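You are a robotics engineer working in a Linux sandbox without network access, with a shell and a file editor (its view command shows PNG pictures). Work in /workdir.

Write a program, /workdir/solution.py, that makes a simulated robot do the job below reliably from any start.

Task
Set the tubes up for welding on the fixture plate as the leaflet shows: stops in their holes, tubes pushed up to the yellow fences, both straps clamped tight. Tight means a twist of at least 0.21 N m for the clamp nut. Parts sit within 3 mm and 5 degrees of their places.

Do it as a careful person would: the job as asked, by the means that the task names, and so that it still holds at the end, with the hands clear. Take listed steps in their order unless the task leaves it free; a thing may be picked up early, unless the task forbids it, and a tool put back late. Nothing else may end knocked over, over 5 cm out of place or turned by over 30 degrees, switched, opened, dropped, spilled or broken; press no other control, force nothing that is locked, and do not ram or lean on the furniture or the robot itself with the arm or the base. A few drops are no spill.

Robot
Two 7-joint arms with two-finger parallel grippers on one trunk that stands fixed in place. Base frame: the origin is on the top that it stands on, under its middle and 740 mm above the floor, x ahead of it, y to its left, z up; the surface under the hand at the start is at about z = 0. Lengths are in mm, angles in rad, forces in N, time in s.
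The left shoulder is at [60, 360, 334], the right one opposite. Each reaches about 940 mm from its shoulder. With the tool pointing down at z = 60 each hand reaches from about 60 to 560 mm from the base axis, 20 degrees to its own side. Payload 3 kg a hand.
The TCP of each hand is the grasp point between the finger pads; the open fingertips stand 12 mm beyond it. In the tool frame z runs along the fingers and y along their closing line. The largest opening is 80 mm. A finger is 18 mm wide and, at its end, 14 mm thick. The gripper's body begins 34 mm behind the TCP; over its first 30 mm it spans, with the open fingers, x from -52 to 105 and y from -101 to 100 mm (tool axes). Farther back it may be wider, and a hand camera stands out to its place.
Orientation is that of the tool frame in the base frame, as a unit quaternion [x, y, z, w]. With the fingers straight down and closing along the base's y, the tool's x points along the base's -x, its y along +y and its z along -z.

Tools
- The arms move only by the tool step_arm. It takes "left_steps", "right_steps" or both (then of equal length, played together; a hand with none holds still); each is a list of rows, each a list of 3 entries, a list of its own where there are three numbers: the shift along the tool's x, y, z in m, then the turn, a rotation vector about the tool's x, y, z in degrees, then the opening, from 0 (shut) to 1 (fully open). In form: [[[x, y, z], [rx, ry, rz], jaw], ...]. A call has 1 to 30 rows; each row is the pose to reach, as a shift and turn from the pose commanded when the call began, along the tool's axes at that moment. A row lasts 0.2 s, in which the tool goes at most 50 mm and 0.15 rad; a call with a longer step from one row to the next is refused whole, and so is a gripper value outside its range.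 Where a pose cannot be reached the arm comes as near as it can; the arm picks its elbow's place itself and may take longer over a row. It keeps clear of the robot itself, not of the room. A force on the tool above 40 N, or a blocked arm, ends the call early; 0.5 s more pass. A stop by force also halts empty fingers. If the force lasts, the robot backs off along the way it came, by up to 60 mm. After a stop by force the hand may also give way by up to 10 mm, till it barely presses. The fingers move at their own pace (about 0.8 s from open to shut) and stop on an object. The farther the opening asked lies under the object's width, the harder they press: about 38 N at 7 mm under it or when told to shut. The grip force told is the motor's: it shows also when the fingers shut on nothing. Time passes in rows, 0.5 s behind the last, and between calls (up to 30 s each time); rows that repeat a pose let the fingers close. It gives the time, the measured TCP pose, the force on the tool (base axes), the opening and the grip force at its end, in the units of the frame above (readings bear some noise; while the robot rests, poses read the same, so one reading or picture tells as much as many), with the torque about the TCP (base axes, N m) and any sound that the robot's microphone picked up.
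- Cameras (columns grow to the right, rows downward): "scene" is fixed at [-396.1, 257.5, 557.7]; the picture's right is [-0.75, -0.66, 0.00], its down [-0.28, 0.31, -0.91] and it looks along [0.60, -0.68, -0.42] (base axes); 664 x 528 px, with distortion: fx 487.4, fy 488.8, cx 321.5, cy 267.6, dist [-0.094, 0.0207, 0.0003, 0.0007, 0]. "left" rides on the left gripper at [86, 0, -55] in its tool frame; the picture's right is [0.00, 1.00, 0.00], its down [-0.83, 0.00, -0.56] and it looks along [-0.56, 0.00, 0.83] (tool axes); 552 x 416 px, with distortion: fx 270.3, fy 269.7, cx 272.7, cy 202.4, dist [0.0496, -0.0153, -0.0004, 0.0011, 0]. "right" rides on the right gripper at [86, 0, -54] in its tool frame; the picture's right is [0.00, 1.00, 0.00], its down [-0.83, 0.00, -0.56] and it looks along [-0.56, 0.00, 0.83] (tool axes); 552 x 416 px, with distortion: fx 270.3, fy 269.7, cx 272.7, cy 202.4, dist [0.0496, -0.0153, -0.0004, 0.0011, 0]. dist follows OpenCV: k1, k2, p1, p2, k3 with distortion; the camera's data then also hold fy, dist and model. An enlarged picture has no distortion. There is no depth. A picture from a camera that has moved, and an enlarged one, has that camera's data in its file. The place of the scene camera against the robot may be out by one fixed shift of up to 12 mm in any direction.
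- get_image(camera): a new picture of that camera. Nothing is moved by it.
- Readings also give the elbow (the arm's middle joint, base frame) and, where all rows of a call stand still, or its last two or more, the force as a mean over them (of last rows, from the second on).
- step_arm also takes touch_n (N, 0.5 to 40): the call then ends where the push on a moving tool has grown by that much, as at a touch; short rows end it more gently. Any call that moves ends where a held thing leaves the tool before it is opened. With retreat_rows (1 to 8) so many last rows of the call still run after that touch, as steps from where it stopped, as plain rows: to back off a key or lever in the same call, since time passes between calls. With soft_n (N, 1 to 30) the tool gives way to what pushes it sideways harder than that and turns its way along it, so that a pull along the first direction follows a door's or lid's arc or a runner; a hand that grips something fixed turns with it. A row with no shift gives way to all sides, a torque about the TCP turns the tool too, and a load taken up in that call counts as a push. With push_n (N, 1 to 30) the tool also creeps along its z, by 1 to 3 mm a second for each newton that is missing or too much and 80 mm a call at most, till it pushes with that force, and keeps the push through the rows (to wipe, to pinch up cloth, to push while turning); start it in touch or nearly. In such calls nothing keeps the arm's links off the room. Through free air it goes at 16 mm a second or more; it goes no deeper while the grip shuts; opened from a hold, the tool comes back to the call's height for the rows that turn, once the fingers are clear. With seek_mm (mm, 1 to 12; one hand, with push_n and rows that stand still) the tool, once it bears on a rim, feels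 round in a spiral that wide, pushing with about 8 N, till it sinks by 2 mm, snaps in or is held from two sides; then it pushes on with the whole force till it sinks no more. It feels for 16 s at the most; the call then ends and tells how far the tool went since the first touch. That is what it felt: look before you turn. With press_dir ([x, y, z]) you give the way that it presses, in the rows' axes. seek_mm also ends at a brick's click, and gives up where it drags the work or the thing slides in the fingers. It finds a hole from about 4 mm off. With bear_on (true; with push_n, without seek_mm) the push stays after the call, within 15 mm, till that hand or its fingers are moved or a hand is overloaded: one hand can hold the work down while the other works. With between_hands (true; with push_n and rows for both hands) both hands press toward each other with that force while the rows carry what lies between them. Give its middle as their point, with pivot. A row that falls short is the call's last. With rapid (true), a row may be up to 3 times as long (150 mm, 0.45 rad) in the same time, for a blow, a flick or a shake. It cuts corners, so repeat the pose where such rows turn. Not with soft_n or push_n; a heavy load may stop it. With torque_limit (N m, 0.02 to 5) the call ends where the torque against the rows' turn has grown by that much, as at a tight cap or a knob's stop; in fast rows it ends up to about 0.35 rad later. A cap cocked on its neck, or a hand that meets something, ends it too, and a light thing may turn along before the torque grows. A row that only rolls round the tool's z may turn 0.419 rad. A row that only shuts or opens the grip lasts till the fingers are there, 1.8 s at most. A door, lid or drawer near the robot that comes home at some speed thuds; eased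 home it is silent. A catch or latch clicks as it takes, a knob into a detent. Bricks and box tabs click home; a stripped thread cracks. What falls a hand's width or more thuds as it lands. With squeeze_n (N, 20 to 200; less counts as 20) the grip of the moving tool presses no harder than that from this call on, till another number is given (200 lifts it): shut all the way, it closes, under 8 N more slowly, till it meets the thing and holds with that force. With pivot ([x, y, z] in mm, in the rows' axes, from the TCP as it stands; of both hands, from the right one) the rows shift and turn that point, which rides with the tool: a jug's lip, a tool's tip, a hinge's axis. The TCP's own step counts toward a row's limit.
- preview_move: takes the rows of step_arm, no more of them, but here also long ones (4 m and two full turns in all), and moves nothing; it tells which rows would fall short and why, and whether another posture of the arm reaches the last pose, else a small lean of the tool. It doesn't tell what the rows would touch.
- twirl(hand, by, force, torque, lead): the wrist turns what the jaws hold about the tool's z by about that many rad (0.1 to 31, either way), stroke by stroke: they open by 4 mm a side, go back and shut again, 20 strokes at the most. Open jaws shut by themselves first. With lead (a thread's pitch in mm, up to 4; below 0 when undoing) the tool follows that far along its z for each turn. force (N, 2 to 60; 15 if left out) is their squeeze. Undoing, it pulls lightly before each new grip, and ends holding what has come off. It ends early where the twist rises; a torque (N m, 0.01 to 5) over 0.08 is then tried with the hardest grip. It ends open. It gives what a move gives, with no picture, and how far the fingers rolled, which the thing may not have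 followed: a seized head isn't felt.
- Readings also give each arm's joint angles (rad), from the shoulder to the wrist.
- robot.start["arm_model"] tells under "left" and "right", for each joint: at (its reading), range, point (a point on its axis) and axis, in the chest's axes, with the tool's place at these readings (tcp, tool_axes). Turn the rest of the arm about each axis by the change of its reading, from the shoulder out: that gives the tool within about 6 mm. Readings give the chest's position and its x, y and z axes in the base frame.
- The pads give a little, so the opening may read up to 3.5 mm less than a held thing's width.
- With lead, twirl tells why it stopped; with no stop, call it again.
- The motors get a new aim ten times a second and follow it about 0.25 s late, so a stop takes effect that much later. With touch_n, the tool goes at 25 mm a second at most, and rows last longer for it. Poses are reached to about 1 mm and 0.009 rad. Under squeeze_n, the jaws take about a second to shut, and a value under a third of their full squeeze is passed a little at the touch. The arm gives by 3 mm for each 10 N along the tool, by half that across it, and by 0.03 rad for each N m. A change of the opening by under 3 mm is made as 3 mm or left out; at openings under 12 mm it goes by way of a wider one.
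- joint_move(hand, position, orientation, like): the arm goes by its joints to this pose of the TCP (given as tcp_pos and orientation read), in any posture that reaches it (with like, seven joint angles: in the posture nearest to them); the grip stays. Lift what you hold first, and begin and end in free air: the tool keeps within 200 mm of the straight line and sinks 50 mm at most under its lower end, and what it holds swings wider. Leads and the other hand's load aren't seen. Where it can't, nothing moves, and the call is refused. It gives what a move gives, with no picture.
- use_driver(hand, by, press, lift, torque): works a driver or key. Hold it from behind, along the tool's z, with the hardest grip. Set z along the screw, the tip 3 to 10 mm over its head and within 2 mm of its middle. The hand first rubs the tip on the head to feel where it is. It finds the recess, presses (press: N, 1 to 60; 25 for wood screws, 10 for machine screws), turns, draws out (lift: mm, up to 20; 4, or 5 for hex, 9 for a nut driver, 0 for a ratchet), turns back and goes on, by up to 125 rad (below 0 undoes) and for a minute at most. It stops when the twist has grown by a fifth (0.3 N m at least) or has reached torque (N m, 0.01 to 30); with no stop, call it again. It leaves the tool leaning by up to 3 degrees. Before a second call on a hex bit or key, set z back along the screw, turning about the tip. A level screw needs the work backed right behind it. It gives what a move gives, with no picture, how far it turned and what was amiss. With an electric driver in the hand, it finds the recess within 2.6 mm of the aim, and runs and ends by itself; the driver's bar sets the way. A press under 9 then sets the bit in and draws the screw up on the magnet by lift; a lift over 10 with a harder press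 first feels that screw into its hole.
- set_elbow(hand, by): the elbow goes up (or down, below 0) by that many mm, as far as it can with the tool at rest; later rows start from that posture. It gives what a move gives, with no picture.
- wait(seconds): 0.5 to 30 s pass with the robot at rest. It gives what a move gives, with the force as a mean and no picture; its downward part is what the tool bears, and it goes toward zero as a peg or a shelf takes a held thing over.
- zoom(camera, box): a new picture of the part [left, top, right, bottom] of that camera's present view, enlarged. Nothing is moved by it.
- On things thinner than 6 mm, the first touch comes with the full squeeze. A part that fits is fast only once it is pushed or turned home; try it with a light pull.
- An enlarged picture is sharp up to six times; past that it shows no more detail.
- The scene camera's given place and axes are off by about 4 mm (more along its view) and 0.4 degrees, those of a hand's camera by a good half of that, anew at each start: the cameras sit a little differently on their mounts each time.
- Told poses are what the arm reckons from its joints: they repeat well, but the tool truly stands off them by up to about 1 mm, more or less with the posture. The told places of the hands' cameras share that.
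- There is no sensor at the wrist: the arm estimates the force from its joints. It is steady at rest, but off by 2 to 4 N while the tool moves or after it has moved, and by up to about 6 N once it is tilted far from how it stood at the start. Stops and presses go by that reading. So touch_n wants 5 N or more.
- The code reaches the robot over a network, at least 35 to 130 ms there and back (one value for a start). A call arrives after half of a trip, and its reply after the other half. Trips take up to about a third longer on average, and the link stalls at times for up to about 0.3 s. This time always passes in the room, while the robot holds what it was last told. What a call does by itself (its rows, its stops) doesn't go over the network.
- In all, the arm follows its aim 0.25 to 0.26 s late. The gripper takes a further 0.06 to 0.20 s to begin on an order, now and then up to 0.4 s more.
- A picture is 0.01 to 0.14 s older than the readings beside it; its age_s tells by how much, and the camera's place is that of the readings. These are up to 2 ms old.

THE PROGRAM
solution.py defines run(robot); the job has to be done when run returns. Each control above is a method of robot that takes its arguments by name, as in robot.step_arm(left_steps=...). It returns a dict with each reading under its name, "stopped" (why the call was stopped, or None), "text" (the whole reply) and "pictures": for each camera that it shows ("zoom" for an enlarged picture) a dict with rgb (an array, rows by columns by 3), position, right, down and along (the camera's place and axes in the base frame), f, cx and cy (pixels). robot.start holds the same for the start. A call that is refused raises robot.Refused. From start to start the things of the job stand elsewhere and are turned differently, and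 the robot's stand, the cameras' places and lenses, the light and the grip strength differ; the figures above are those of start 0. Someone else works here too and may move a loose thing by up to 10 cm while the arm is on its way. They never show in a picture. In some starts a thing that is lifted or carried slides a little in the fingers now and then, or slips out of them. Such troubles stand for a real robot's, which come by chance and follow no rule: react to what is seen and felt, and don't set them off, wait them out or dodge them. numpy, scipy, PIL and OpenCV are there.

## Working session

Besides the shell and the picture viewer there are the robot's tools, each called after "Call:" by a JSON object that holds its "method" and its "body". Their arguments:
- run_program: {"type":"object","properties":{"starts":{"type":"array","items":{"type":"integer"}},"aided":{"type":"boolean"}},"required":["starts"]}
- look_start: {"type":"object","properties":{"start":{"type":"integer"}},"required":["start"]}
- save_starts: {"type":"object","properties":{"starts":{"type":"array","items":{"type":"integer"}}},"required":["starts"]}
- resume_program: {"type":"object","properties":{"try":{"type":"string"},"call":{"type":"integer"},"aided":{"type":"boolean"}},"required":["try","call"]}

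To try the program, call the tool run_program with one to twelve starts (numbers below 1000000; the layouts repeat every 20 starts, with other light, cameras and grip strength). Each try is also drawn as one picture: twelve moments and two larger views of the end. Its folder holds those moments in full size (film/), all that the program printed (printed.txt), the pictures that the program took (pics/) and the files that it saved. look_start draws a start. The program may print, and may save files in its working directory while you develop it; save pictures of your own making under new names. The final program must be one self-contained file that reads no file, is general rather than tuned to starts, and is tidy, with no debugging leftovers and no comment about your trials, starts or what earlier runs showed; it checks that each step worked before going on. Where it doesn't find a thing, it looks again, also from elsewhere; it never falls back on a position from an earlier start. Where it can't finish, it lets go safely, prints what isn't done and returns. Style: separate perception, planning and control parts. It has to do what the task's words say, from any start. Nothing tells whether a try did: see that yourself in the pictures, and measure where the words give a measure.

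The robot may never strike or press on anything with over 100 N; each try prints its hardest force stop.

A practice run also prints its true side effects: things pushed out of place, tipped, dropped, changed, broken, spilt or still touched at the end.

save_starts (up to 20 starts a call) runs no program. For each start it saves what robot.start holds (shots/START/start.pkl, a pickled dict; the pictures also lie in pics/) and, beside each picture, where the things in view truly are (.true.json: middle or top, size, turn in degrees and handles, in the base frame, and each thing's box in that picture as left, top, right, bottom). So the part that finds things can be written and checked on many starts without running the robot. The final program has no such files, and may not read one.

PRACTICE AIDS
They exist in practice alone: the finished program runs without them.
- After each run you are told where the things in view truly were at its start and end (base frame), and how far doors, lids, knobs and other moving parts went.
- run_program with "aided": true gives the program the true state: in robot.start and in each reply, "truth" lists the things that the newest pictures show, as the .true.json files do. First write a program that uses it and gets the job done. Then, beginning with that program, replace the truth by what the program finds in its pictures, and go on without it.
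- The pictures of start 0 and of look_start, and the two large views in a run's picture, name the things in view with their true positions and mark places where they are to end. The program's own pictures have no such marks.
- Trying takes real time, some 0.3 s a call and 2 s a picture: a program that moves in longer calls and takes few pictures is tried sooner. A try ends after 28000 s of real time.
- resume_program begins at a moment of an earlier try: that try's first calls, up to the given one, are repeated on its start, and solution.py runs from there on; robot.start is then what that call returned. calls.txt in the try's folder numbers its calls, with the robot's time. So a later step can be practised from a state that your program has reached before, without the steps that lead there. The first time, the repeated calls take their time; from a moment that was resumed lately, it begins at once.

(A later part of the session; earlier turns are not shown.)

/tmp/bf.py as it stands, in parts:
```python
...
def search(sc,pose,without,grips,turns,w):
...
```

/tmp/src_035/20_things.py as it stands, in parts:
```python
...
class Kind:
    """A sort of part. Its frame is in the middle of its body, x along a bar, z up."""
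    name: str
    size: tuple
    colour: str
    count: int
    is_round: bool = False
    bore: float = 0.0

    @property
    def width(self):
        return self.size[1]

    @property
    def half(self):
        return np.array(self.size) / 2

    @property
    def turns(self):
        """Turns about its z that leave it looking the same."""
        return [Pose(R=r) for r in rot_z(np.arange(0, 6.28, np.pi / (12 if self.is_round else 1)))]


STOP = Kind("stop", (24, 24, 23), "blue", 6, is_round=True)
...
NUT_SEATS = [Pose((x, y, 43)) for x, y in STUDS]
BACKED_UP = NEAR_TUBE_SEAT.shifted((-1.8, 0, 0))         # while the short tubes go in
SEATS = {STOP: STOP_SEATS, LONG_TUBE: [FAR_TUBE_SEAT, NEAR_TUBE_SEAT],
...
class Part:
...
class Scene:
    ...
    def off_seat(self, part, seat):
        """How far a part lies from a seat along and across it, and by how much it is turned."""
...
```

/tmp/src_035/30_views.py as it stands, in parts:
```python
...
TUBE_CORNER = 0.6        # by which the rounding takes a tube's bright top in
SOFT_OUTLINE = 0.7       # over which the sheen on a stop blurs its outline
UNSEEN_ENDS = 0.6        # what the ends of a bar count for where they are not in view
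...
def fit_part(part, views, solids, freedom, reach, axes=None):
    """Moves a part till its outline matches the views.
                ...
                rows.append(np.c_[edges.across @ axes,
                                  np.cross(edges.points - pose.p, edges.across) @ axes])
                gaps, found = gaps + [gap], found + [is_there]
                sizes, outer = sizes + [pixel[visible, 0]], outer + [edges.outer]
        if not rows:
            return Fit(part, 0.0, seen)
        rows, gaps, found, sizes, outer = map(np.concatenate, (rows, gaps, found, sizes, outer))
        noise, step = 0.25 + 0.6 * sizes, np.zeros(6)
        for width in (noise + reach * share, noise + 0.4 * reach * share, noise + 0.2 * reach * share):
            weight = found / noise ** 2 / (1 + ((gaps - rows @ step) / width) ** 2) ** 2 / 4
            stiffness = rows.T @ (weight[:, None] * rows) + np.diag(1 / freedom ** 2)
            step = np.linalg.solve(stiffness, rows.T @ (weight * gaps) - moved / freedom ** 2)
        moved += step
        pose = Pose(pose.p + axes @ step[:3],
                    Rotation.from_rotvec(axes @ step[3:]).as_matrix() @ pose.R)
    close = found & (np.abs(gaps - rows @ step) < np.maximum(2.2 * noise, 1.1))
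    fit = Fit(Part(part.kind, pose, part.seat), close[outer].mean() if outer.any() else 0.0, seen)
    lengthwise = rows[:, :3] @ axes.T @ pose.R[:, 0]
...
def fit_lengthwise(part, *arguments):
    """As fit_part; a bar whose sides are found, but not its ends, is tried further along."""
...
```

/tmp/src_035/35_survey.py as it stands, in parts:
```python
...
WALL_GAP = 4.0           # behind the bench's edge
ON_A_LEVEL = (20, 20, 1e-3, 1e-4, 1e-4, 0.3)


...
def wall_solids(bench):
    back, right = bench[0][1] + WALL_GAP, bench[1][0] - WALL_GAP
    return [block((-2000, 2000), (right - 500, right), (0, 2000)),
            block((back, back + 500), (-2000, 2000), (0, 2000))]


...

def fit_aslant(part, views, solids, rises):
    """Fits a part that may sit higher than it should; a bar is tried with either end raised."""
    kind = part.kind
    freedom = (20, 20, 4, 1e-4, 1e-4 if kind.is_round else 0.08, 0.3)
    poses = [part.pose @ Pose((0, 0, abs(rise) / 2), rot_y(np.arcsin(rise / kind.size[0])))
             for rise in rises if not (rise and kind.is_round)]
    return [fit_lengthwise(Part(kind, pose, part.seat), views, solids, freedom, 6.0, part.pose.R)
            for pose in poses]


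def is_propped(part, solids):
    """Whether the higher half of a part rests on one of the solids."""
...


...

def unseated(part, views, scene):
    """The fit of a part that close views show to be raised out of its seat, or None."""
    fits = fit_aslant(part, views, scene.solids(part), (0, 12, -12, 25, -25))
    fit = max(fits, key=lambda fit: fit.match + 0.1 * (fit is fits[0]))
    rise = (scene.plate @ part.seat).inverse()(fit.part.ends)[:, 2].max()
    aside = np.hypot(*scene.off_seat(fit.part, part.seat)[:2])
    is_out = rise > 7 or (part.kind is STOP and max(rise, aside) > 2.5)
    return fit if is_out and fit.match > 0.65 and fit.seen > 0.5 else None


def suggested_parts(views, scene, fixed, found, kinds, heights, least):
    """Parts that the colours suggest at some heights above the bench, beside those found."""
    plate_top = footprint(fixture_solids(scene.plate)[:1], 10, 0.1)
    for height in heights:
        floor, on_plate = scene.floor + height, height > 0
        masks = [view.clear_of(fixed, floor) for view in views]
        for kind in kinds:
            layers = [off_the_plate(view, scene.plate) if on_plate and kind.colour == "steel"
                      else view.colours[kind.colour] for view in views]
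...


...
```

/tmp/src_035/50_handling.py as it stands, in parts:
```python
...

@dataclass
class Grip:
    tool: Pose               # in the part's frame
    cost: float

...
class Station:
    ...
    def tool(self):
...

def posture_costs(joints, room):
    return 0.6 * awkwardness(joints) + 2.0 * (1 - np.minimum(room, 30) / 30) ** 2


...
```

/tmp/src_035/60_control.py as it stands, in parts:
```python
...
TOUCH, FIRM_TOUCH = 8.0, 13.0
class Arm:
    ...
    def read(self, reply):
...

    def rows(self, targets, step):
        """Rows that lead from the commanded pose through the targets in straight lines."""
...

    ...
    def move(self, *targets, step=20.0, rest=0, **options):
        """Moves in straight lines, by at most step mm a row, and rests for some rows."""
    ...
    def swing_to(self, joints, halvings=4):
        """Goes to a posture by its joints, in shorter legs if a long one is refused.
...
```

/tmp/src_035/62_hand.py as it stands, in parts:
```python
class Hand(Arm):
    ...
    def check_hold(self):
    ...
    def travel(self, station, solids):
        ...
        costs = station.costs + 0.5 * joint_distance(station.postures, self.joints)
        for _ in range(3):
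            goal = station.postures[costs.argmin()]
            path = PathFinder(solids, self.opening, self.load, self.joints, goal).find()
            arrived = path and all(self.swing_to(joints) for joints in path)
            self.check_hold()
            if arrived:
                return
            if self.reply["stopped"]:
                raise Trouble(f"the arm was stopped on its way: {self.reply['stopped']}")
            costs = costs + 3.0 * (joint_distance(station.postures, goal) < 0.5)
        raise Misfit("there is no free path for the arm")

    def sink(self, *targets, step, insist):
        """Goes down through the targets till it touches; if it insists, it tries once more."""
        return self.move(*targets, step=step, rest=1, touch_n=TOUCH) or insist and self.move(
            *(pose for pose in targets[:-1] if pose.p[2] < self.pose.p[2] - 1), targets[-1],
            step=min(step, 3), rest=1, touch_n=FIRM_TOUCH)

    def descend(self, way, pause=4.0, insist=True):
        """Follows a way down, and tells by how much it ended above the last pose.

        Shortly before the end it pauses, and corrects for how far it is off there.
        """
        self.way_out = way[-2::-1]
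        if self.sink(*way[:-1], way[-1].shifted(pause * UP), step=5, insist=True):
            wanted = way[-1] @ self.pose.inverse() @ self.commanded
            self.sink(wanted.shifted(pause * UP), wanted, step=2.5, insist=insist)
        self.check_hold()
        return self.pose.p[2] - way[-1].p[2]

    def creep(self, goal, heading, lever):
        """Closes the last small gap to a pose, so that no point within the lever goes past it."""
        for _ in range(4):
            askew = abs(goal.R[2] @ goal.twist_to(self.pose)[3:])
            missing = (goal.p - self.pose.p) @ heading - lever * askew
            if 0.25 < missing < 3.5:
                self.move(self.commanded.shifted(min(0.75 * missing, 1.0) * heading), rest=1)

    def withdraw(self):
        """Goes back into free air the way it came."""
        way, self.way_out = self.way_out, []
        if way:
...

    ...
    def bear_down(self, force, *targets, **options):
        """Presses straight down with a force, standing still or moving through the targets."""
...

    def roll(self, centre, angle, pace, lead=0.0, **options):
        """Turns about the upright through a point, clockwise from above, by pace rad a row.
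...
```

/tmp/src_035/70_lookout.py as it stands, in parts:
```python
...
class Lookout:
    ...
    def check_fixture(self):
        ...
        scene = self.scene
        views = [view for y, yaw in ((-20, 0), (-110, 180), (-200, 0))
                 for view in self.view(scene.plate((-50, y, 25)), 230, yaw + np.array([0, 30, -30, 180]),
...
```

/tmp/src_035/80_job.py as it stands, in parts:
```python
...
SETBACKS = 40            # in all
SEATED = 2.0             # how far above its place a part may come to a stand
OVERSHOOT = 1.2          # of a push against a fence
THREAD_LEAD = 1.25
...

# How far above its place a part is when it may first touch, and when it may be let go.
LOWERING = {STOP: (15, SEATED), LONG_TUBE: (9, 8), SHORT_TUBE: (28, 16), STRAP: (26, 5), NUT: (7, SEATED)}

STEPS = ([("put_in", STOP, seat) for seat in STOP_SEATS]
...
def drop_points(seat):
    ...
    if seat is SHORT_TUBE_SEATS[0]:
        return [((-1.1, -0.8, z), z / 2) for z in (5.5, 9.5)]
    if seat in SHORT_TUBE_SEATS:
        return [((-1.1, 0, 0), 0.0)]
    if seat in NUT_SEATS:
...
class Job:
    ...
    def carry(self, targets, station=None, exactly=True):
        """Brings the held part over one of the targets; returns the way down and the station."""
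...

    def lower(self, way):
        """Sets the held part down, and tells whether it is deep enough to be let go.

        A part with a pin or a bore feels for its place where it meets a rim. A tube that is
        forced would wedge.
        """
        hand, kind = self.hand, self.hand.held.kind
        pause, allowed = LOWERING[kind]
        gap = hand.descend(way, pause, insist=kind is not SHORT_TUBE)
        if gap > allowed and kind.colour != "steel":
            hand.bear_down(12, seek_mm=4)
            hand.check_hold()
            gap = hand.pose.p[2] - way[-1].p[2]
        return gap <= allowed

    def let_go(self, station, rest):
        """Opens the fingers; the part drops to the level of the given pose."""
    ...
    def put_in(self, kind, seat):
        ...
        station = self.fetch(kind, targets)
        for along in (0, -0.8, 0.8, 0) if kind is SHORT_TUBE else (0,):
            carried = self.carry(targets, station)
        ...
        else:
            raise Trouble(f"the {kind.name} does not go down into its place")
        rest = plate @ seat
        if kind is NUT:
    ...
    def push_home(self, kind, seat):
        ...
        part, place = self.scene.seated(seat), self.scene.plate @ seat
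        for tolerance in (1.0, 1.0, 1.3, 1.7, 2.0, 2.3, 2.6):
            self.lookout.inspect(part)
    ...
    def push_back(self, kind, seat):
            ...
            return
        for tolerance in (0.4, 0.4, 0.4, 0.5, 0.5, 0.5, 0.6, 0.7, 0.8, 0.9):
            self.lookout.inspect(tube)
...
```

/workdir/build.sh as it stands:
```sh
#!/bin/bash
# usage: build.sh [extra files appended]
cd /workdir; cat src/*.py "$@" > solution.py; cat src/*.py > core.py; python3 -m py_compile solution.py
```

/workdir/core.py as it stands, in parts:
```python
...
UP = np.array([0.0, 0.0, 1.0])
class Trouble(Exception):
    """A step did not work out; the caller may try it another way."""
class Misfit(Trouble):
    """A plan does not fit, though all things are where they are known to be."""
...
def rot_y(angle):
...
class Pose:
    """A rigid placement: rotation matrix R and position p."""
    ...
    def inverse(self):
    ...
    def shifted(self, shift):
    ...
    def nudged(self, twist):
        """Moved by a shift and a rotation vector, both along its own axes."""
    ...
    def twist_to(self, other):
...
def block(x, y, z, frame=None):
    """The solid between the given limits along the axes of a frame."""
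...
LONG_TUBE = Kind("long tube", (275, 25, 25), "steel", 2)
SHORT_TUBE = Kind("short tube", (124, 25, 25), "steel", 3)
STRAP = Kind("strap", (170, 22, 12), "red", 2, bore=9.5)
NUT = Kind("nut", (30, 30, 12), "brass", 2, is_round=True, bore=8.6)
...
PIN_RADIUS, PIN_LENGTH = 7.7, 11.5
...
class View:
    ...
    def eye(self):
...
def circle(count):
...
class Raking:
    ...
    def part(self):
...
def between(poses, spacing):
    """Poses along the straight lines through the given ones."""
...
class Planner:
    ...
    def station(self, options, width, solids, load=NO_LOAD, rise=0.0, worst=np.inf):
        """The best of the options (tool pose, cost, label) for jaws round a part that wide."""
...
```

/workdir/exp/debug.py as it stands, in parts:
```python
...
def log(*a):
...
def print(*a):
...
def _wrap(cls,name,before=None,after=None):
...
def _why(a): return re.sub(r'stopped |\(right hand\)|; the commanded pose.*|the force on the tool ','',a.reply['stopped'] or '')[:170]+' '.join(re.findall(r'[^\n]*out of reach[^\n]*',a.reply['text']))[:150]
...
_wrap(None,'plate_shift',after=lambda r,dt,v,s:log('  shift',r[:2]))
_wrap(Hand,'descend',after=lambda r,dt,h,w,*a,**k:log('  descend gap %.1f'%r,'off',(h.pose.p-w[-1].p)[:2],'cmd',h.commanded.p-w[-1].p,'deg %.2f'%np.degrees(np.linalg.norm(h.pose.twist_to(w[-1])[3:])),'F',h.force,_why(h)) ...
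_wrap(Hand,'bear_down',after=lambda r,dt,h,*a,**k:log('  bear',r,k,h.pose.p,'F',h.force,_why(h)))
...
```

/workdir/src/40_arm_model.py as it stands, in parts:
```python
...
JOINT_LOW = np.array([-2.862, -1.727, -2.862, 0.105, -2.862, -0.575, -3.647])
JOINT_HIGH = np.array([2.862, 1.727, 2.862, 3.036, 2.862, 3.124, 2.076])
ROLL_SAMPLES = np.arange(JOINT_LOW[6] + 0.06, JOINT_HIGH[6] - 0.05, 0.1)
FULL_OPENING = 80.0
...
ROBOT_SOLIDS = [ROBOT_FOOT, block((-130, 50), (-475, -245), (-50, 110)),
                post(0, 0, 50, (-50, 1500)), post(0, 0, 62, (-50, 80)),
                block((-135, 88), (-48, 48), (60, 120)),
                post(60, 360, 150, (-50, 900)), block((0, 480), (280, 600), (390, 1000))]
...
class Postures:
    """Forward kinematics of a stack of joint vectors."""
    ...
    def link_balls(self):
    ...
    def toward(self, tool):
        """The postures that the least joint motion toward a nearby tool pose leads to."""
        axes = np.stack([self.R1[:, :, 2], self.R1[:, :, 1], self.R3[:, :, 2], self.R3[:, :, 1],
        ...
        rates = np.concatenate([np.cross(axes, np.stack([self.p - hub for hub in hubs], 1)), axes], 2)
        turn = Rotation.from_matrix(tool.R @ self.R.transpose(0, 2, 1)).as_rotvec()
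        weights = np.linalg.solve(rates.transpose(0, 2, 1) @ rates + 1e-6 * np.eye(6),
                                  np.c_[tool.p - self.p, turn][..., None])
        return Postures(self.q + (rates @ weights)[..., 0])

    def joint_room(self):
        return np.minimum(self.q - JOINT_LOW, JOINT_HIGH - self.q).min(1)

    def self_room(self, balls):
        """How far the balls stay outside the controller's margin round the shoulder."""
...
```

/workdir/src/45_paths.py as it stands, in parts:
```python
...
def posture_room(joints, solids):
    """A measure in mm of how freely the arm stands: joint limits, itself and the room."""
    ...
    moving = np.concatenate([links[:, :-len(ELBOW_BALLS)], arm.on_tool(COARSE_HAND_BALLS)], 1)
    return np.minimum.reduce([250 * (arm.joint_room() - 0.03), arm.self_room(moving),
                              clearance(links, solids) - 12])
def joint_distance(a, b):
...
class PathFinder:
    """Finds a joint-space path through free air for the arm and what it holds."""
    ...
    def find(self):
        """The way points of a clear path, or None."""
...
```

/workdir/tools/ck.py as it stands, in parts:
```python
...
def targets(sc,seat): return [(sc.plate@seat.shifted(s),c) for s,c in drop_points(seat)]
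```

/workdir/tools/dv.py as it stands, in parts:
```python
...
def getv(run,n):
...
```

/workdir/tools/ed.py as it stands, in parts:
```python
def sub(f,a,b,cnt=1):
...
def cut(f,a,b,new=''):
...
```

```bash
cd /workdir && export OMP_NUM_THREADS=1; python - <<'E'
exec(open('tools/ed.py').read())
# perception
sub('src/30_views.py','''SOFT_OUTLINE = 0.7 ''','''TUBE_SHEEN = 1.5         # by which the light makes that top look narrower or wider
SOFT_OUTLINE = 0.7 ''')
sub('src/30_views.py','''        for width in (noise + reach * share, noise + 0.4 * reach * share, noise + 0.2 * reach * share):
''','''        for narrowing in (1, 0.4, 0.2):
            width = noise + narrowing * reach * share + TUBE_SHEEN * (part.kind.colour == "steel")
''')
cut('src/35_survey.py','def fit_aslant','def is_propped','''def fit_aslant(part, views, solids, rises):
    """Fits a part that may sit higher than it should, with one end raised by each of the rises."""
    kind = part.kind
    freedom = (20, 20, 4, 1e-4, 1e-4 if kind.is_round else 0.08, 0.3)
    poses = [part.pose @ Pose((0, 0, abs(rise) / 2), rot_y(np.arcsin(rise / kind.size[0])))
             for rise in rises]
    return [fit_lengthwise(Part(kind, pose, part.seat), views, solids, freedom, 6.0, part.pose.R)
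            for pose in poses]


''')
cut('src/35_survey.py','def unseated','def suggested_parts','''def unseated(part, views, scene):
    """The fit of a part that close views show to be raised out of its seat, or None."""
    solids = scene.solids(part)
    level, = fit_aslant(part, views, solids, [0])
    if part.kind is STOP:
        lead, raised = 0.22, [fit_part(replace(part, pose=part.pose @ turn @ COCKED_STOP), views,
                                       solids, (5, 5, 4, 0.1, 0.1, 1e-4), 6.0)
                              for turn in STOP.turns[::4]]
    else:
        lead, raised = 0.1, fit_aslant(part, views, solids, (12, -12, 25, -25))
    fit = max([level] + raised, key=lambda fit: fit.match + lead * (fit is level))
    rise = (scene.plate @ part.seat).inverse()(fit.part.ends)[:, 2].max()
    aside = np.hypot(*scene.off_seat(fit.part, part.seat)[:2])
    is_out = rise > 7 or (part.kind is STOP and max(rise, aside) > 2.5)
    return fit if is_out and fit.match > 0.65 and fit.seen > 0.5 else None


''')
sub('src/35_survey.py','''ON_A_LEVEL = (20, 20, 1e-3, 1e-4, 1e-4, 0.3)
''','''REAR = -220.0            # the room behind this x is not looked at, and not entered
ON_A_LEVEL = (20, 20, 1e-3, 1e-4, 1e-4, 0.3)
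COCKED_STOP = Pose((6, 0, 5.5), rot_y(0.36))     # stuck half way out of its hole
''')
sub('src/35_survey.py','''            block((back, back + 500), (-2000, 2000), (0, 2000))]''','''            block((back, back + 500), (-2000, 2000), (0, 2000)),
            block((REAR - 500, REAR), (-2000, 2000), (0, 2000))]''')
sub('src/70_lookout.py','((-20, 0), (-110, 180), (-200, 0))','((-35, 0), (-125, 180), (-165, 0))')
sub('src/20_things.py','shifted((-1.8, 0, 0))','shifted((-1.6, 0, 0))')
# hand
cut('src/62_hand.py','        for _ in range(3):\n            goal','    def withdraw','''        for _ in range(3):
            goal = station.postures[costs.argmin()]
            path = PathFinder(solids, self.opening, self.load, self.joints, goal).find()
            if path and all(map(self.take_leg, path)):
                return
            costs = costs + 3.0 * (joint_distance(station.postures, goal) < 0.5)
        raise Misfit("there is no free path for the arm")

    def take_leg(self, joints):
        """False if the leg is refused. Where the arm meets something, it goes back."""
        before = self.joints
        arrived = self.swing_to(joints)
        self.check_hold()
        if not arrived and self.joints is not before and self.reply["stopped"]:
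            reason = self.reply["stopped"]
            self.swing_to(before)
            raise Trouble(f"the arm met something on its way ({reason})")
        return arrived

    def sink(self, *targets, step, firm_below=np.inf):
        """Goes down through the targets till it touches; if that is low enough, it tries firmly."""
        if self.move(*targets, step=step, rest=1, touch_n=TOUCH):
            return True
        if self.is_blocked or self.pose.p[2] > targets[-1].p[2] + firm_below:
            return False
        return self.move(*(pose for pose in targets[:-1] if pose.p[2] < self.pose.p[2] - 1),
                         targets[-1], step=min(step, 3), rest=1, touch_n=FIRM_TOUCH)

    def descend(self, way, pause=4.0, firm_below=np.inf):
        """Follows a way down, and tells by how much it ended above the last pose."""
        self.way_out = way[-2::-1]
        return self.close_in(way, pause, firm_below)

    def close_in(self, way, pause, firm_below):
        """Pauses shortly before the end of a way, and corrects for how far it is off there."""
        if self.sink(*way[:-1], way[-1].shifted(pause * UP), step=5):
            wanted = way[-1] @ self.pose.inverse() @ self.commanded
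            self.sink(wanted.shifted(pause * UP), wanted, step=2.5, firm_below=firm_below)
        self.check_hold()
        return self.pose.p[2] - way[-1].p[2]

    def creep(self, goal, heading, lever):
        """Closes the last small gap to a pose, so that no point within the lever goes past it."""
        for _ in range(4):
            askew = abs(goal.R[2] @ goal.twist_to(self.pose)[3:])
            missing = (goal.p - self.pose.p) @ heading - lever * askew
            step = min(0.75 * missing, 1.0, (goal.p - self.commanded.p) @ heading + 0.3)
            if step > 0.18 and missing < 3.5:
                self.move(self.commanded.shifted(step * heading), rest=1)

''')
sub('src/60_control.py','''    def rows(self''','''    @property
    def is_blocked(self):
        return "blocked" in (self.reply.get("stopped") or "")

    def rows(self''')
E
grep -n "FIRM_TOUCH\|insist" src/*.py tools/mock.py exp/debug.py; sed -n 1,200p tools/mock.py
```

```text
src/60_control.py:8:TOUCH, FIRM_TOUCH = 8.0, 13.0
src/62_hand.py:62:                         targets[-1], step=min(step, 3), rest=1, touch_n=FIRM_TOUCH)
src/80_job.py:128:        gap = hand.descend(way, pause, insist=kind is not SHORT_TUBE)
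src/80_job.py:176:                  step=4, rest=1, touch_n=FIRM_TOUCH)
src/80_job.py:194:            hand.move(way[3], step=3, rest=2, touch_n=FIRM_TOUCH)
# offline run of the job with perfect perception and ideal motion: mock.py [-v] [-m] layouts (layout:seed with -m moves parts at random)
import sys,pickle,time; sys.path.insert(0,'/workdir')
import core; from core import *
exec(open('/workdir/exp/truth.py').read())
np.set_printoptions(precision=1,suppress=True,linewidth=170)
V='-v' in sys.argv; PATHS='-p' in sys.argv
def _pitch(t): return round(float(np.degrees(np.arccos(-t.R[2,2].clip(-1,1))*np.sign(t.R[2,0]))))
def _tool(t): return '(%.0f,%.0f,%.0f y%d p%d)'%(*t.p,np.degrees(np.arctan2(-t.R[0,1],t.R[1,1])),_pitch(t))
class FakeHand(Hand):
    def __init__(s):
        s.joints=np.array([0,-0.3,0,2.2,0,1.2,0.]); s.pose=s.commanded=Postures(s.joints).tool(); s.opening=80.; s.held=None; s.way_out=[]; s.reply={'stopped':None}; s.left=0
    def goto(s,p):
        q=inverse_kinematics(p); q=q[posture_room(q,[])>-30] if len(q) else q
        if len(q): s.joints=q[joint_distance(q,s.joints).argmin()]
        s.pose=s.commanded=p
    def play(s,poses,**o):
        s.reply={'stopped':None}
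        if 'torque_limit' in o:
            s.left+=1
            if J.scene.seated(J.step[2]) and J.scene.seated(J.step[2]).pose.p[2]<63.2: s.reply={'stopped':'torque'}; return False
        for p in poses[::3]+poses[-1:]: s.goto(p)
        return True
    def reaches(s,*t): return True
    def set_opening(s,o,**k): s.opening=max(o,30.) if o==0 and J.step[0]!='push_home' and J.step[0]!='push_back' else o
    def swing_to(s,q): s.joints=q; s.pose=s.commanded=Postures(q).tool(); return True
    def travel(s,st,solids):
        if PATHS: return Hand.travel(s,st,solids)
        s.withdraw(); s.opening=s.opening if s.held else st.opening; s.swing_to(st.postures[(st.costs+0.5*joint_distance(st.postures,s.joints)).argmin()])
    def look(s): return None
class FakeLookout(Lookout):
    def first_survey(s): pass
    def survey(s,a=0): pass
    def remeasure(s,p): pass
    def measure_held(s,exactly): pass
    def check_fixture(s): pass
    def review_seats(s,v):
        if len(v)<3: J.notes.append('views%d'%len(v))
        return True
    def inspect(s,part):
        if not s.view(part.pose.p,130+part.kind.size[0]/2.5,np.degrees(part.pose.yaw)+np.array([90,-90,60,-60,120,-120,0,180]),(26,14,34),s.scene.solids()): raise Trouble('no view')
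core.plate_shift=lambda *a:np.zeros(3); core.rest_left_arm=lambda r:None
core.print=lambda *a:(J.notes.append(a[0][:90]) if not a[0].startswith(('The tubes are','Not done')) else None, V and print(*a))
class Mock(Job):
    def __init__(s,sc):
        s.robot=None; s.hand=FakeHand(); s.scene=sc; s.planner=Planner(sc); s.lookout=FakeLookout(s.hand,s.planner); s.notes=[]
    def open_steps(s):
        o=Job.open_steps(s); s.step=o and o[0]; return o
    def pick(s,t):
        if V: print('pick',t.part,'cost %.1f %.1f %.1f'%(t.grip.cost,t.pick.cost,t.place.cost),_tool(t.pick.tool),'->',_tool(t.place.tool),t.pick.opening,t.place.opening,'%.0fs'%(time.time()-t0),flush=True)
        elif t.cost>9 or not t.part.is_upright: s.notes.append('%s%s p%d>p%d c%.0f'%(t.part.kind.name[:2],'' if t.part.is_upright else 'L',_pitch(t.pick.tool),_pitch(t.place.tool),t.cost))
        Job.pick(s,t)
    def set_aside(s,st=None): s.notes.append('aside:'+s.hand.held.kind.name[:5]); Job.set_aside(s,st)
    def drag(s,k):
        s.notes.append('drag:%s %d'%(k.part.kind.name[:5],np.linalg.norm(k.target.p-k.part.pose.p))); Job.drag(s,k)
    def shove(s,k,**o):
        if V or o: s.notes.append('shove o%d %s c%.1f'%(k.station.opening,_tool(k.station.way[2]),k.cost))
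        Job.shove(s,k,**o)
    def rake(s,r):
        k=r.stroke; s.notes.append('rake %s by %s %s c%.1f'%(k.part,k.target.p-k.part.pose.p,_tool(k.station.way[2]),k.cost)); Job.rake(s,r)
    def tighten(s,k,seat):
        s.hand.left=0; Job.tighten(s,k,seat)
        if s.hand.left>15: s.notes.append('strokes%d'%s.hand.left)
    def recover(s,a):
        if len(s.notes)>4 and s.notes[-1]==s.notes[-2]: raise Trouble('stuck')
        Job.recover(s,a)
def scene_for(a):
    sc=true_scene(pickle.load(open(f'/workdir/data/{a.split(":")[0]}/things.pkl','rb'))); (n,b),(r,l)=sc.bench
    sc.bench=np.array([(0.,b-4),(r+4,l)])
    P=map_points(0)[::12,::12].reshape(-1,3); sc.bare=P[(P[:,0]>30)&(P[:,0]<b-34)&(P[:,1]>r+34)&(P[:,1]<sc.plate.p[1]+320)]
    if ':' in a:
        rng=np.random.default_rng(int(a.split(':')[1])*100+int(a.split(':')[0]))
        for p in [sc.loose(k)[rng.integers(k.count)] for k in (STOP,STOP,KINDS[rng.integers(1,5)],KINDS[rng.integers(1,5)])]:
            for _ in range(99):
                d=rot_z(rng.uniform(0,7))[:,0]*rng.uniform(30,100); q=Pose(p.pose.p+d,rot_z(rng.normal(0,.2))@p.pose.R)
                if p.kind is STOP and rng.random()<0.7: q=Pose((*q.p[:2],12),lying_axes(rng.uniform(0,7)))
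                B=Part(p.kind,q).balls
                if clearance(B[None],sc.solids(p)[1:]+ROBOT_BASES)[0]>4 and B[:,0].min()>15: p.pose=q; break
    return sc
if __name__=='__main__':
  for a in [x for x in sys.argv[1:] if x[0]!='-']:
    t0=time.time(); J=Mock(scene_for(a)); J.run()
    print(a,'OK' if not J.open_steps() else 'FAIL','%.0fs'%(time.time()-t0),'; '.join(dict.fromkeys(J.notes)) if J.open_steps() else '; '.join(J.notes),flush=True)
```

```bash
cd /workdir && export OMP_NUM_THREADS=1; python - <<'E'
exec(open('tools/ed.py').read())
sub('src/62_hand.py','''    def creep(self''','''    def peck(self, way, depth):
        """Puts a pin into its hole; if it lands on the rim, it is lifted and tried a little aside."""
        above, inside = depth + 3.5, depth - 4
        gap = self.descend(way, above, inside)
        for aside in PECKS:
            if inside < gap < above and not self.is_blocked:
                gap = self.close_in([way[-1].shifted(aside)], above, inside)

    def tuck_in(self, way, entry, *further):
        """Follows a way down whose last stretch leads through some poses in light contact."""
        if self.descend([*way[:-1], entry], 9) < SEATED:
            correction = self.commanded @ entry.inverse()
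            if self.move(*(correction @ pose for pose in further), step=1.6, touch_n=FIRM_TOUCH):
                self.sink(correction @ way[-1], step=2.5, firm_below=12)

    def creep(self''')
sub('src/60_control.py','''TOUCH, FIRM_TOUCH = 8.0, 13.0
''','''TOUCH, FIRM_TOUCH = 8.0, 13.0
SEATED = 2.0             # how far above the end of a way the hand may come to a stand
PECKS = np.vstack([(0, 0, 0), 0.9 * circle(5)[[0, 2, 4, 1, 3]]])
''')
sub('src/80_job.py','''SEATED = 2.0             # how far above its place a part may come to a stand
''','')
sub('src/80_job.py','''# How far above its place a part is when it may first touch, and when it may be let go.
LOWERING = {STOP: (15, SEATED), LONG_TUBE: (9, 8), SHORT_TUBE: (28, 16), STRAP: (26, 5), NUT: (7, SEATED)}
''','''# How far above its place a part may first touch, and from how high it may be let go.
FIRST_TOUCH = {LONG_TUBE: 9, STRAP: 26, NUT: 7}
LAST_DROP = {STOP: SEATED, LONG_TUBE: 8, SHORT_TUBE: 7, STRAP: 5, NUT: SEATED}
''')
sub('src/80_job.py','((-1.1, -0.8, z)','((-0.6, -0.8, z)'); sub('src/80_job.py','((-1.1, 0, 0)','((-0.6, 0, 0)')
cut('src/80_job.py','    def lower','    def let_go','''    def lower(self, way):
        """Sets the held part down, and tells whether it is deep enough to be let go."""
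        hand, kind = self.hand, self.hand.held.kind
        if kind is STOP:
            hand.peck(way, PIN_LENGTH)
        elif kind is SHORT_TUBE:
            hand.tuck_in(way, *tucking(way[-1], hand.held, self.scene.plate))
        elif hand.descend(way, FIRST_TOUCH[kind]) > LAST_DROP[kind] and kind.bore:
            hand.feel_for_stud()
        hand.check_hold()
        if hand.is_blocked:
            self.planner.failed.append(way[-1])
        return hand.pose.p[2] - way[-1].p[2] <= LAST_DROP[kind]

''')
sub('src/62_hand.py','''    def roll(self''','''    def feel_for_stud(self):
        if not self.is_blocked:
            self.bear_down(12, seek_mm=4)

    def roll(self''')
cut('src/80_job.py','        for along in (0, -0.8','        else:\n            raise Trouble(f"the {kind.name} does not go down','''        for _ in range(3 if kind is SHORT_TUBE else 2):
            carried = self.carry(targets, station)
            if not carried:
                raise Trouble(f"the {kind.name} cannot be put in with this grip")
            way, station = carried
            if self.lower(way):
                break
            station = None
''')
sub('src/80_job.py','(0.4, 0.4, 0.4, 0.5, 0.5, 0.5, 0.6, 0.7, 0.8, 0.9)','(0.5, 0.5, 0.5, 0.6, 0.6, 0.7, 0.8, 0.9, 1.0)')
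sub('src/80_job.py','(1.0, 1.0, 1.3, 1.7, 2.0, 2.3, 2.6)','(1.1, 1.1, 1.5, 1.9, 2.1, 2.3, 2.6)')
sub('src/50_handling.py','''def posture_costs''','''def tucking(tool, held, plate):
    """Tool poses on the way down to the given one, with a short tube in the fingers.

    Its far end goes in first and is put against the far tube; then the near end follows.
    """
    edge = Pose(tool(held.pose.p), plate.R) @ Pose(SHORT_TUBE.half * (1, 0, -1))
    on_plate = edge.shifted((plate.p[2] - edge.p[2]) * UP)
    return [on_plate @ Pose((along, 0, height), rot_y(np.radians(degrees))) @ edge.inverse() @ tool
            for along, height, degrees in TUCK]


def posture_costs''')
sub('src/50_handling.py','''

@dataclass
class Grip''','''TUCK = ((-3.4, 19.5, 4), (0.5, 19.5, 4), (0.7, 19, 0), (0, 17, 0))      # along, height, slant


@dataclass
class Grip''')
sub('exp/debug.py',"_wrap(Hand,'descend',","_wrap(Hand,'close_in',")
open('exp/debug.py','a').write('''_wrap(Hand,'tuck_in',after=lambda r,dt,h,w,*a:log('  tucked',h.pose.p-w[-1].p,'F',h.force,'T',h.torque,_why(h)))
''')
E
./build.sh exp/debug.py; sed -n 8,18p src/50_handling.py; (timeout 570 python tools/mock.py -p 0 1 2 3 4 5 6 7 8 9 > /tmp/m0.txt 2>&1 &); timeout 570 python tools/mock.py -p 18 19 10 11 12 13 14 15 16 17 > /tmp/m1.txt 2>&1; cat /tmp/m0.txt /tmp/m1.txt | cut -c1-330
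```

```text
LEAST_ROOM = 1.2
EASY_ROOM = 6.0
DRAG_OPENING = 40.0
LAG = 5.0                # by which a dragged or swept part may stay behind
STEEPEST = np.cos(np.radians(67))
RIGHTING = ((-36, -5), (-33, -7), (-40, -5), (56, 5), (53, 7), (61, 5))    # slant, offset of the pads
PLAYS = (16.0, 10.0, 6.0)                        # by which the jaws may be wider than a part
EXITS = ((55, 0), (32, 30), (40, 0), (9, 48))    # first up, then back along the fingers
TUCK = ((-3.4, 19.5, 4), (0.5, 19.5, 4), (0.7, 19, 0), (0, 17, 0))      # along, height, slant


0 OK 23s shove o66 (287,-464,39 y180 p0) c1.2; aside:strap; drag:short 24
1 OK 23s stL p0>p0 c5; aside:stop; stL p50>p-40 c3; shove o66 (300,-384,39 y180 p0) c3.7
2 OK 23s shove o66 (300,-384,39 y180 p0) c3.7; drag:strap 100
3 OK 51s aside:stop; rake the stop at (169, -373) by [ -0. -78.   0.] (267,-340,122 y0 p-10) c4.0; aside:long ; rake the stop at (81, -465) by [78.  0.  0.] (73,-583,122 y-78 p-10) c10.2; aside:long ; shove o66 (295,-334,39 y180 p0) c3.3; aside:strap; drag:short 120
4 OK 23s shove o66 (287,-564,39 y0 p0) c1.3; drag:short 120; drag:strap 80
5 OK 24s shove o66 (300,-384,39 y180 p0) c3.7; aside:strap; drag:short 80
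6 OK 24s shove o66 (287,-464,39 y180 p0) c1.2; drag:strap 36
7 OK 22s shove o66 (287,-464,39 y180 p0) c1.2; aside:strap; drag:short 37
8 OK 22s shove o66 (287,-464,39 y180 p0) c1.2; aside:strap; drag:short 37
9 OK 22s shove o66 (287,-464,39 y180 p0) c1.2
18 OK 42s stL p0>p0 c7; aside:stop; stL p54>p-36 c4; shove o0 (212,-630,39 y90 p0) c0.5; shove o0 (242,-246,41 y89 p15) c2.5; shove o0 (252,-490,39 y-90 p0) c3.0; shove o0 (233,-246,41 y-90 p-15) c1.5; shove o0 (227,-482,41 y-90 p15) c1.6; drag:short 37; drag:strap 80
19 FAIL 113s Looking again: no stop can be gripped.; The job is not finished: stuck.
10 OK 28s stL p-15>p-15 c7; aside:stop; stL p50>p-40 c3; shove o66 (300,-384,39 y180 p0) c3.7; aside:strap; drag:short 24
11 OK 23s shove o66 (287,-464,39 y180 p0) c1.2; aside:strap; drag:short 49
12 OK 27s shove o66 (300,-384,39 y180 p0) c3.7; aside:strap; drag:short 24
13 OK 24s shove o66 (287,-464,39 y180 p0) c1.2; aside:strap; drag:short 37
14 OK 23s shove o66 (287,-464,39 y180 p0) c1.2; drag:short 64
15 OK 27s stL p0>p0 c3; aside:stop; stL p-34>p56 c5; shove o66 (300,-384,39 y180 p0) c3.7; drag:short 49; aside:strap; drag:short 50
16 OK 33s shove o66 (287,-264,39 y180 p0) c1.2; aside:strap; drag:short 37
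17 OK 25s shove o66 (287,-464,39 y180 p0) c1.2; aside:strap; drag:short 25
```

```bash
cd /workdir && export OMP_NUM_THREADS=1; grep -A14 " rake " runs/035_start79/log.txt | cut -c1-170 | head -24; python - <<'E'
import sys; sys.path.insert(0,'tools')
from dv import *
np.set_printoptions(precision=2,suppress=True,linewidth=170)
import re
log=open('runs/035_start79/log.txt').read(); i=log.index(' rake '); n=int(re.search(r'held v(\d+)',log[i:])[1]); mv=np.array(re.search(r'\[(.*?)\]',log[i:])[1].split(),float)
v=getv('035_start79',n); arm=Postures(v.d['q']); t=arm.tool()
way=between([t,t.shifted((0,0,-55)),t.shifted(mv+(0,0,-55)),t.shifted(mv)],30)
for a,b in zip([t]+way,way):
    for s in (1/3,2/3,1,1): arm=arm.toward(a.nudged(s*a.twist_to(b)))
    print(b.p,arm.q[0],posture_room(arm.q,ROBOT_SOLIDS),arm.joint_room(),arm.self_room(arm.link_balls()[:,:-3]))
E
```

```text
 203 rake the stop at (136, -434) [  -0. -128.    0.] (254,-424,122.6 y-12 p-10) cost 11.4
 203 pick the long tube at (468, -81) cost 0.0 0.3 0.3 (449,-81,23.0 y179 p30) -> (449,-81,23.0 y179 p30) open 41.0 41.0
 210   settle v23 long tube m 1.00 s 0.67 d [-0.   -1.45 -0.  ] at [468.39 -82.18  12.64] e 0.60
 214   descend gap 0.2 off [-0.09 -0.35] cmd [-0.01  0.05  0.23] deg 0.17 F [-0.4  1.7  0.1] 
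 217   picked w 25.3 F [-1.3  1.2 -5.3]
 229   held v24 m 1.00 s 0.35 d [1.58 0.16 8.38] deg [-0.19 -1.35  0.36] e 0.60
 234   descend gap 0.3 off [ 0.28 -0.35] cmd [-0.08  0.05  0.1 ] deg 0.37 F [-0.6  1.1 -1.8] 
 245   play True [ 250.7 -551.8  134.5] want [ 251.32 -552.25  133.8 ] F [-0.24  0.3  -4.68] 
 261   held v25 m 0.94 s 0.33 d [-0.28  0.04  0.48] deg [ 0.02 -0.08 -0.03] e 0.60
 261   shift [0. 0.]
 266   descend gap 0.5 off [-0.2  0.1] cmd [ 0.2   0.4  -0.43] deg 0.24 F [-2.6  1.1 -3.1] 
 292   review v31 True 
 292 stock v31 12s [1, 2, 3, 2, 2] plate [ 364.74 -364.7    20.14] clutter []
 292 freeing the stop at (139, -560) Transfer the stop at (139, -560) 1s
 292 pick the stop at (139, -560) cost 2.0 0.2 0.3 (139,-560,18.1 y0 p0) -> (92,-648,18.1 y-135 p0) open 40.0 40.0
[ 255.15 -424.56  178.45] [-2.63  0.52  2.59  2.95  2.52 -0.54 -2.41] [1.75] [0.04] [3.02]
[ 255.15 -424.56  150.95] [-2.64  0.41  2.59  2.97  2.48 -0.41 -2.37] [-0.96] [0.06] [-0.96]
[ 255.15 -424.56  123.45] [-2.67  0.28  2.64  2.99  2.45 -0.27 -2.3 ] [-3.14] [0.04] [-3.14]
[ 255.15 -450.16  123.45] [-2.64  0.28  2.47  2.97  2.4  -0.28 -2.4 ] [-3.77] [0.07] [-3.77]
[ 255.15 -475.76  123.45] [-2.59  0.29  2.29  2.93  2.36 -0.3  -2.5 ] [0.06] [0.1] [0.06]
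[ 255.15 -501.36  123.45] [-2.53  0.31  2.11  2.89  2.33 -0.32 -2.59] [9.05] [0.15] [9.05]
[ 255.15 -526.96  123.45] [-2.45  0.34  1.93  2.84  2.28 -0.35 -2.66] [23.36] [0.19] [23.36]
[ 255.15 -552.56  123.45] [-2.38  0.38  1.78  2.79  2.24 -0.39 -2.72] [38.48] [0.18] [41.97]
[ 255.15 -552.56  150.95] [-2.51  0.48  1.92  2.77  2.27 -0.52 -2.76] [7.49] [0.06] [45.52]
[ 255.15 -552.56  178.45] [-2.58  0.57  2.01  2.76  2.3  -0.63 -2.79] [-21.17] [-0.05] [50.5]
```

```bash
cd /workdir && export OMP_NUM_THREADS=1; python - <<'E'
exec(open('tools/ed.py').read())
cut('src/40_arm_model.py','        turn = Rotation.from_matrix(tool.R @ self.R','    def joint_room','''        turn = Rotation.from_matrix(tool.R @ self.R.transpose(0, 2, 1)).as_rotvec()
        twist = np.c_[tool.p - self.p, turn][..., None]
        for _ in range(2):
            damped = rates.transpose(0, 2, 1) @ rates + 1e-6 * np.eye(6)
            q = self.q + (rates @ np.linalg.solve(damped, twist))[..., 0]
            rates[np.minimum(q - JOINT_LOW, JOINT_HIGH - q) < JOINT_MARGIN] = 0
        return Postures(q)

''')
sub('src/40_arm_model.py','"""The postures that the least joint motion toward a nearby tool pose leads to."""','"""The postures at a nearby tool pose, by the least motion of the joints that are free."""')
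sub('src/40_arm_model.py','ROLL_SAMPLES =','JOINT_MARGIN = 0.03\nROLL_SAMPLES =')
sub('src/45_paths.py','(arm.joint_room() - 0.03)','(arm.joint_room() - JOINT_MARGIN)')
E
./build.sh exp/debug.py; (timeout 570 python tools/mock.py -p 3 18 > /tmp/m0.txt 2>&1 &); timeout 570 python tools/mock.py -p 19 > /tmp/m1.txt 2>&1; sleep 30; cat /tmp/m0.txt /tmp/m1.txt | cut -c1-430
```

```text
3 OK 46s aside:stop; rake the stop at (169, -373) by [ -0. -78.   0.] (276,-340,113 y0 p-5) c3.4; aside:long ; rake the stop at (81, -465) by [78.  0.  0.] (73,-583,122 y-78 p-10) c10.2; aside:long ; shove o66 (295,-334,46 y180 p0) c2.8; aside:strap; drag:short 120
19 OK 32s rake the stop at (137, -435) by [  -0. -128.    0.] (261,-425,113 y-12 p-5) c9.9; aside:long ; stL p0>p0 c2; aside:stop; stL p50>p-40 c3; shove o66 (287,-464,39 y180 p0) c1.2; aside:strap; drag:short 65
```

```bash
cd /workdir && cat /tmp/m0.txt | tail -1 | cut -c1-200
awk '/== put_in nut/{f=1} f' runs/035_start67/log.txt | grep -v "shift\|picked" | cut -c1-150 | head -60
```

```text
3 OK 46s aside:stop; rake the stop at (169, -373) by [ -0. -78.   0.] (276,-340,113 y0 p-5) c3.4; aside:long ; rake the stop at (81, -465) by [78.  0.  0.] (73,-583,122 y-78 p-10) c10.2; aside:long ; 
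 730 == put_in nut [-50.   0.  43.] ck15
 730 pick the nut at (480, -462) cost 0.0 0.2 0.7 (480,-462,14.3 y0 p0) -> (315,-365,79.0 y15 p0) open 46.0 46.0
 735   settle v72 nut m 1.00 s 1.00 d [-0.48 -0.09  0.  ] at [ 479.07 -462.05    6.27] e 0.60
 740   descend gap -0.2 off [ 0.23 -0.25] cmd [ 0.17  0.35 -0.03] deg 0.26 F [ 1.  -0.4 -0.1] 
 749   held v73 m 1.00 s 0.50 d [-0.06  0.13  0.09] deg [-0.01  0.07 -0.  ] e 0.60
 754   play False [ 314.6 -365.2   79.2] want [ 315.11 -364.74   78.69] F [ 0.6 -0.3  0.7] in row 5 : changed by as much as was asked
 755   play True [ 314.6 -365.1   79.2] want [ 315.11 -364.74   78.69] F [-1.  -2.5  0.8] 
 755   descend gap 0.3 off [-0.36 -0.03] cmd [ 0.16  0.33 -0.21] deg 0.37 F [-1.  -2.5  0.8] 
 766 == tighten
 768   settle v74 nut m 0.84 s 1.00 d [-0.01  0.18  0.  ] at [ 314.96 -365.22   70.38] e 0.60
 772   descend gap -0.1 off [-0.06  0.22] cmd [-0.14  0.18  0.08] deg 0.15 F [ 1.9 -0.3 -0.8] 
 859   roll 2.99 of 3.30 [ 315.4 -365.1   73.8] T 0.32 0.42 in row 27 : the torque grew by the amount asked
 927   roll 0.45 of 3.30 [ 314.8 -364.6   70.7] T 0.12 0.28 in row 5 : the torque grew by the amount asked
 933   roll 0.53 of 3.30 [ 315.1 -365.2   71. ] T 0.22 0.28 in row 6 : the torque grew by the amount asked
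 946   roll 3.22 of 3.30 [ 314.8 -365.2   70.2] T 0.16 0.28 in row 29 : the torque grew by the amount asked
 988 PRINT Looking again: the nut at (315, -365) does not get tight on its strap.
1016   review v80 True lo(-0.2,-1.2,0.1) lo(-0.5,-0.8,0.2) sh(0.6,-0.9,0.2) sh(0.3,-0.2,0.2) sh(0.2,-0.1,0.5) st(-1.2,-2.4,0.2) st(-1.8,0.3,0.2)
1016 stock v80 11s [0, 0, 0, 0, 1] plate [ 364.97 -365.37   20.27] clutter []
1016 == tighten
1032   swing True [-0.74  0.02  1.17  2.37  1.6   0.57  0.56] [-0.45  0.01  0.88  2.37  1.61  0.58  0.56] None
1034   settle v81 nut m 0.78 s 1.00 d [-0.06 -0.05  0.  ] at [ 314.9  -365.27   63.27] e 0.60
1039   descend gap -0.2 off [-0.7   0.17] cmd [-0.1   0.33 -0.23] deg 0.16 F [ 0.2 -0.2 -1.7] 
1045   roll 0.32 of 3.30 [ 314.4 -364.8   71.2] T 0.09 0.42 in row 4 : the torque grew by the amount asked
1049   roll 0.08 of 3.30 [ 314.8 -365.    71. ] T 0.43 0.42 in row 3 : the torque grew by the amount asked
1068   roll 0.03 of 3.30 [ 314.9 -364.7   71.2] T 0.29 0.28 in row 2 : the torque grew by the amount asked
1074   roll 0.76 of 3.30 [ 315.  -365.1   70.5] T 0.3 0.28 in row 8 : the torque grew by the amount asked
1128 PRINT Looking again: the nut at (315, -365) does not get tight on its strap.
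1162   review v87 True lo(-0.8,-0.8,0.2) lo(-0.4,-0.7,0.2) sh(-0.2,-1.4,0.2) sh(0.3,-0.2,0.1) sh(-0.3,0.1,0.4) st(-0.0,-0.8,0.4) st(-1.3,-0.4,0.4)
1162 stock v87 11s [0, 0, 0, 0, 1] plate [ 364.97 -365.37   20.27] clutter [[-32.0, -657.0, 62.0]]
1162 == tighten
1182   settle v88 nut m 0.78 s 1.00 d [-0.32  0.07  0.  ] at [ 314.58 -365.2    63.27] e 0.60
1186   descend gap -0.5 off [ 0.32 -0.5 ] cmd [ 0.28 -0.3  -0.13] deg 0.53 F [ 2.4  0.6 -0.4] 
1203   roll 0.05 of 3.30 [ 315.  -365.3   70.6] T 0.13 0.28 in row 2 : the torque grew by the amount asked
1209   roll 0.42 of 3.30 [ 314.8 -365.4   71.5] T 0.12 0.28 in row 5 : the torque grew by the amount asked
1215   roll 0.39 of 3.30 [ 314.9 -365.1   71.2] T 0.14 0.28 in row 5 : the torque grew by the amount asked
1216   tight [ 314.9 -365.1   71.2] [ 0.53  0.27 -0.72  2.67 -2.54 -0.32 -1.9 ]
1218 == put_in nut [ -50. -150.   43.] ck16
1218 pick the nut at (475, -535) cost 0.0 0.3 1.0 (475,-535,14.3 y0 p0) -> (315,-515,79.0 y-29 p0) open 46.0 46.0
1225   settle v89 nut m 1.00 s 1.00 d [-0.28  0.17  0.  ] at [ 475.19 -535.11    6.27] e 0.60
1230   descend gap 0.0 off [-1.09 -0.49] cmd [-0.11 -0.31  0.17] deg 0.38 F [-0.1 -0.5  0.3] 
1237   held v90 m 1.00 s 0.56 d [ 0.04 -0.02  0.21] deg [-0.02 -0.02  0.  ] e 0.60
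1242   play False [ 314.7 -514.9   79.6] want [ 314.76 -515.09   79.03] F [ 2.1  0.1 -0.5] in row 5 : changed by as much as was asked
1243   play True [ 314.7 -514.9   79.6] want [ 314.76 -515.09   79.03] F [ 2.2  0.1 -0.5] 
1243   descend gap 0.4 off [0.27 0.09] cmd [ 0.33 -0.09 -0.19] deg 0.34 F [ 2.2  0.1 -0.5] 
1254 == tighten
1258   settle v91 nut m 0.75 s 1.00 d [-0.21  0.54  0.  ] at [ 314.83 -514.86   70.38] e 0.60
1263   descend gap 0.0 off [-0.23 -0.24] cmd [0.13 0.04 0.18] deg 0.17 F [ 2.6  0.6 -0.9] 
1397   roll 2.29 of 3.30 [ 315.2 -514.9   71.1] T -0.07 0.42 in row 20 : the torque grew by the amount asked
1418   roll 0.05 of 3.30 [ 315.2 -515.1   71.8] T 0.0 0.28 in row 2 : the torque grew by the amount asked
1423   roll 0.33 of 3.30 [ 315.5 -515.1   71.7] T 0.05 0.28 in row 4 : the torque grew by the amount asked
1428   roll 0.30 of 3.30 [ 315.5 -515.1   71.8] T 0.42 0.28 in row 4 : the torque grew by the amount asked
1429   tight [ 315.5 -515.1   71.8] [ 1.23  0.6  -1.39  2.89  1.37  0.6  -1.87]
1446   review v94 True lo(-0.0,-0.9,0.1) lo(-0.2,-0.4,0.2) sh(0.0,-1.3,0.0) sh(0.1,-0.4,0.1) sh(0.0,0.1,0.4) st(-0.2,-1.4,0.3) st(-1.1,0.7,0.0)
1446 PRINT The tubes are set up and both straps are clamped.
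```

```bash
cd /workdir && ls runs | grep "02[4-7]"; for r in runs/026* runs/027*; do echo "== $r"; ls $r | grep -v pkl | head; tail -42 $r/printed.txt | cut -c1-200; done; ls exp
```

```text
024_start9
025_start0
025_start5
025_start7
025_start9
026_start7
027_start7
== runs/026_start7
calls.txt
film.png
log.txt
printed.txt
solution.py
== runs/027_start7
calls.txt
film.png
log.txt
printed.txt
solution.py
collect.py
common.py
debug.py
probe.py
probe_jm.py
probe_shape.py
survey.py
touch.py
truth.py
```

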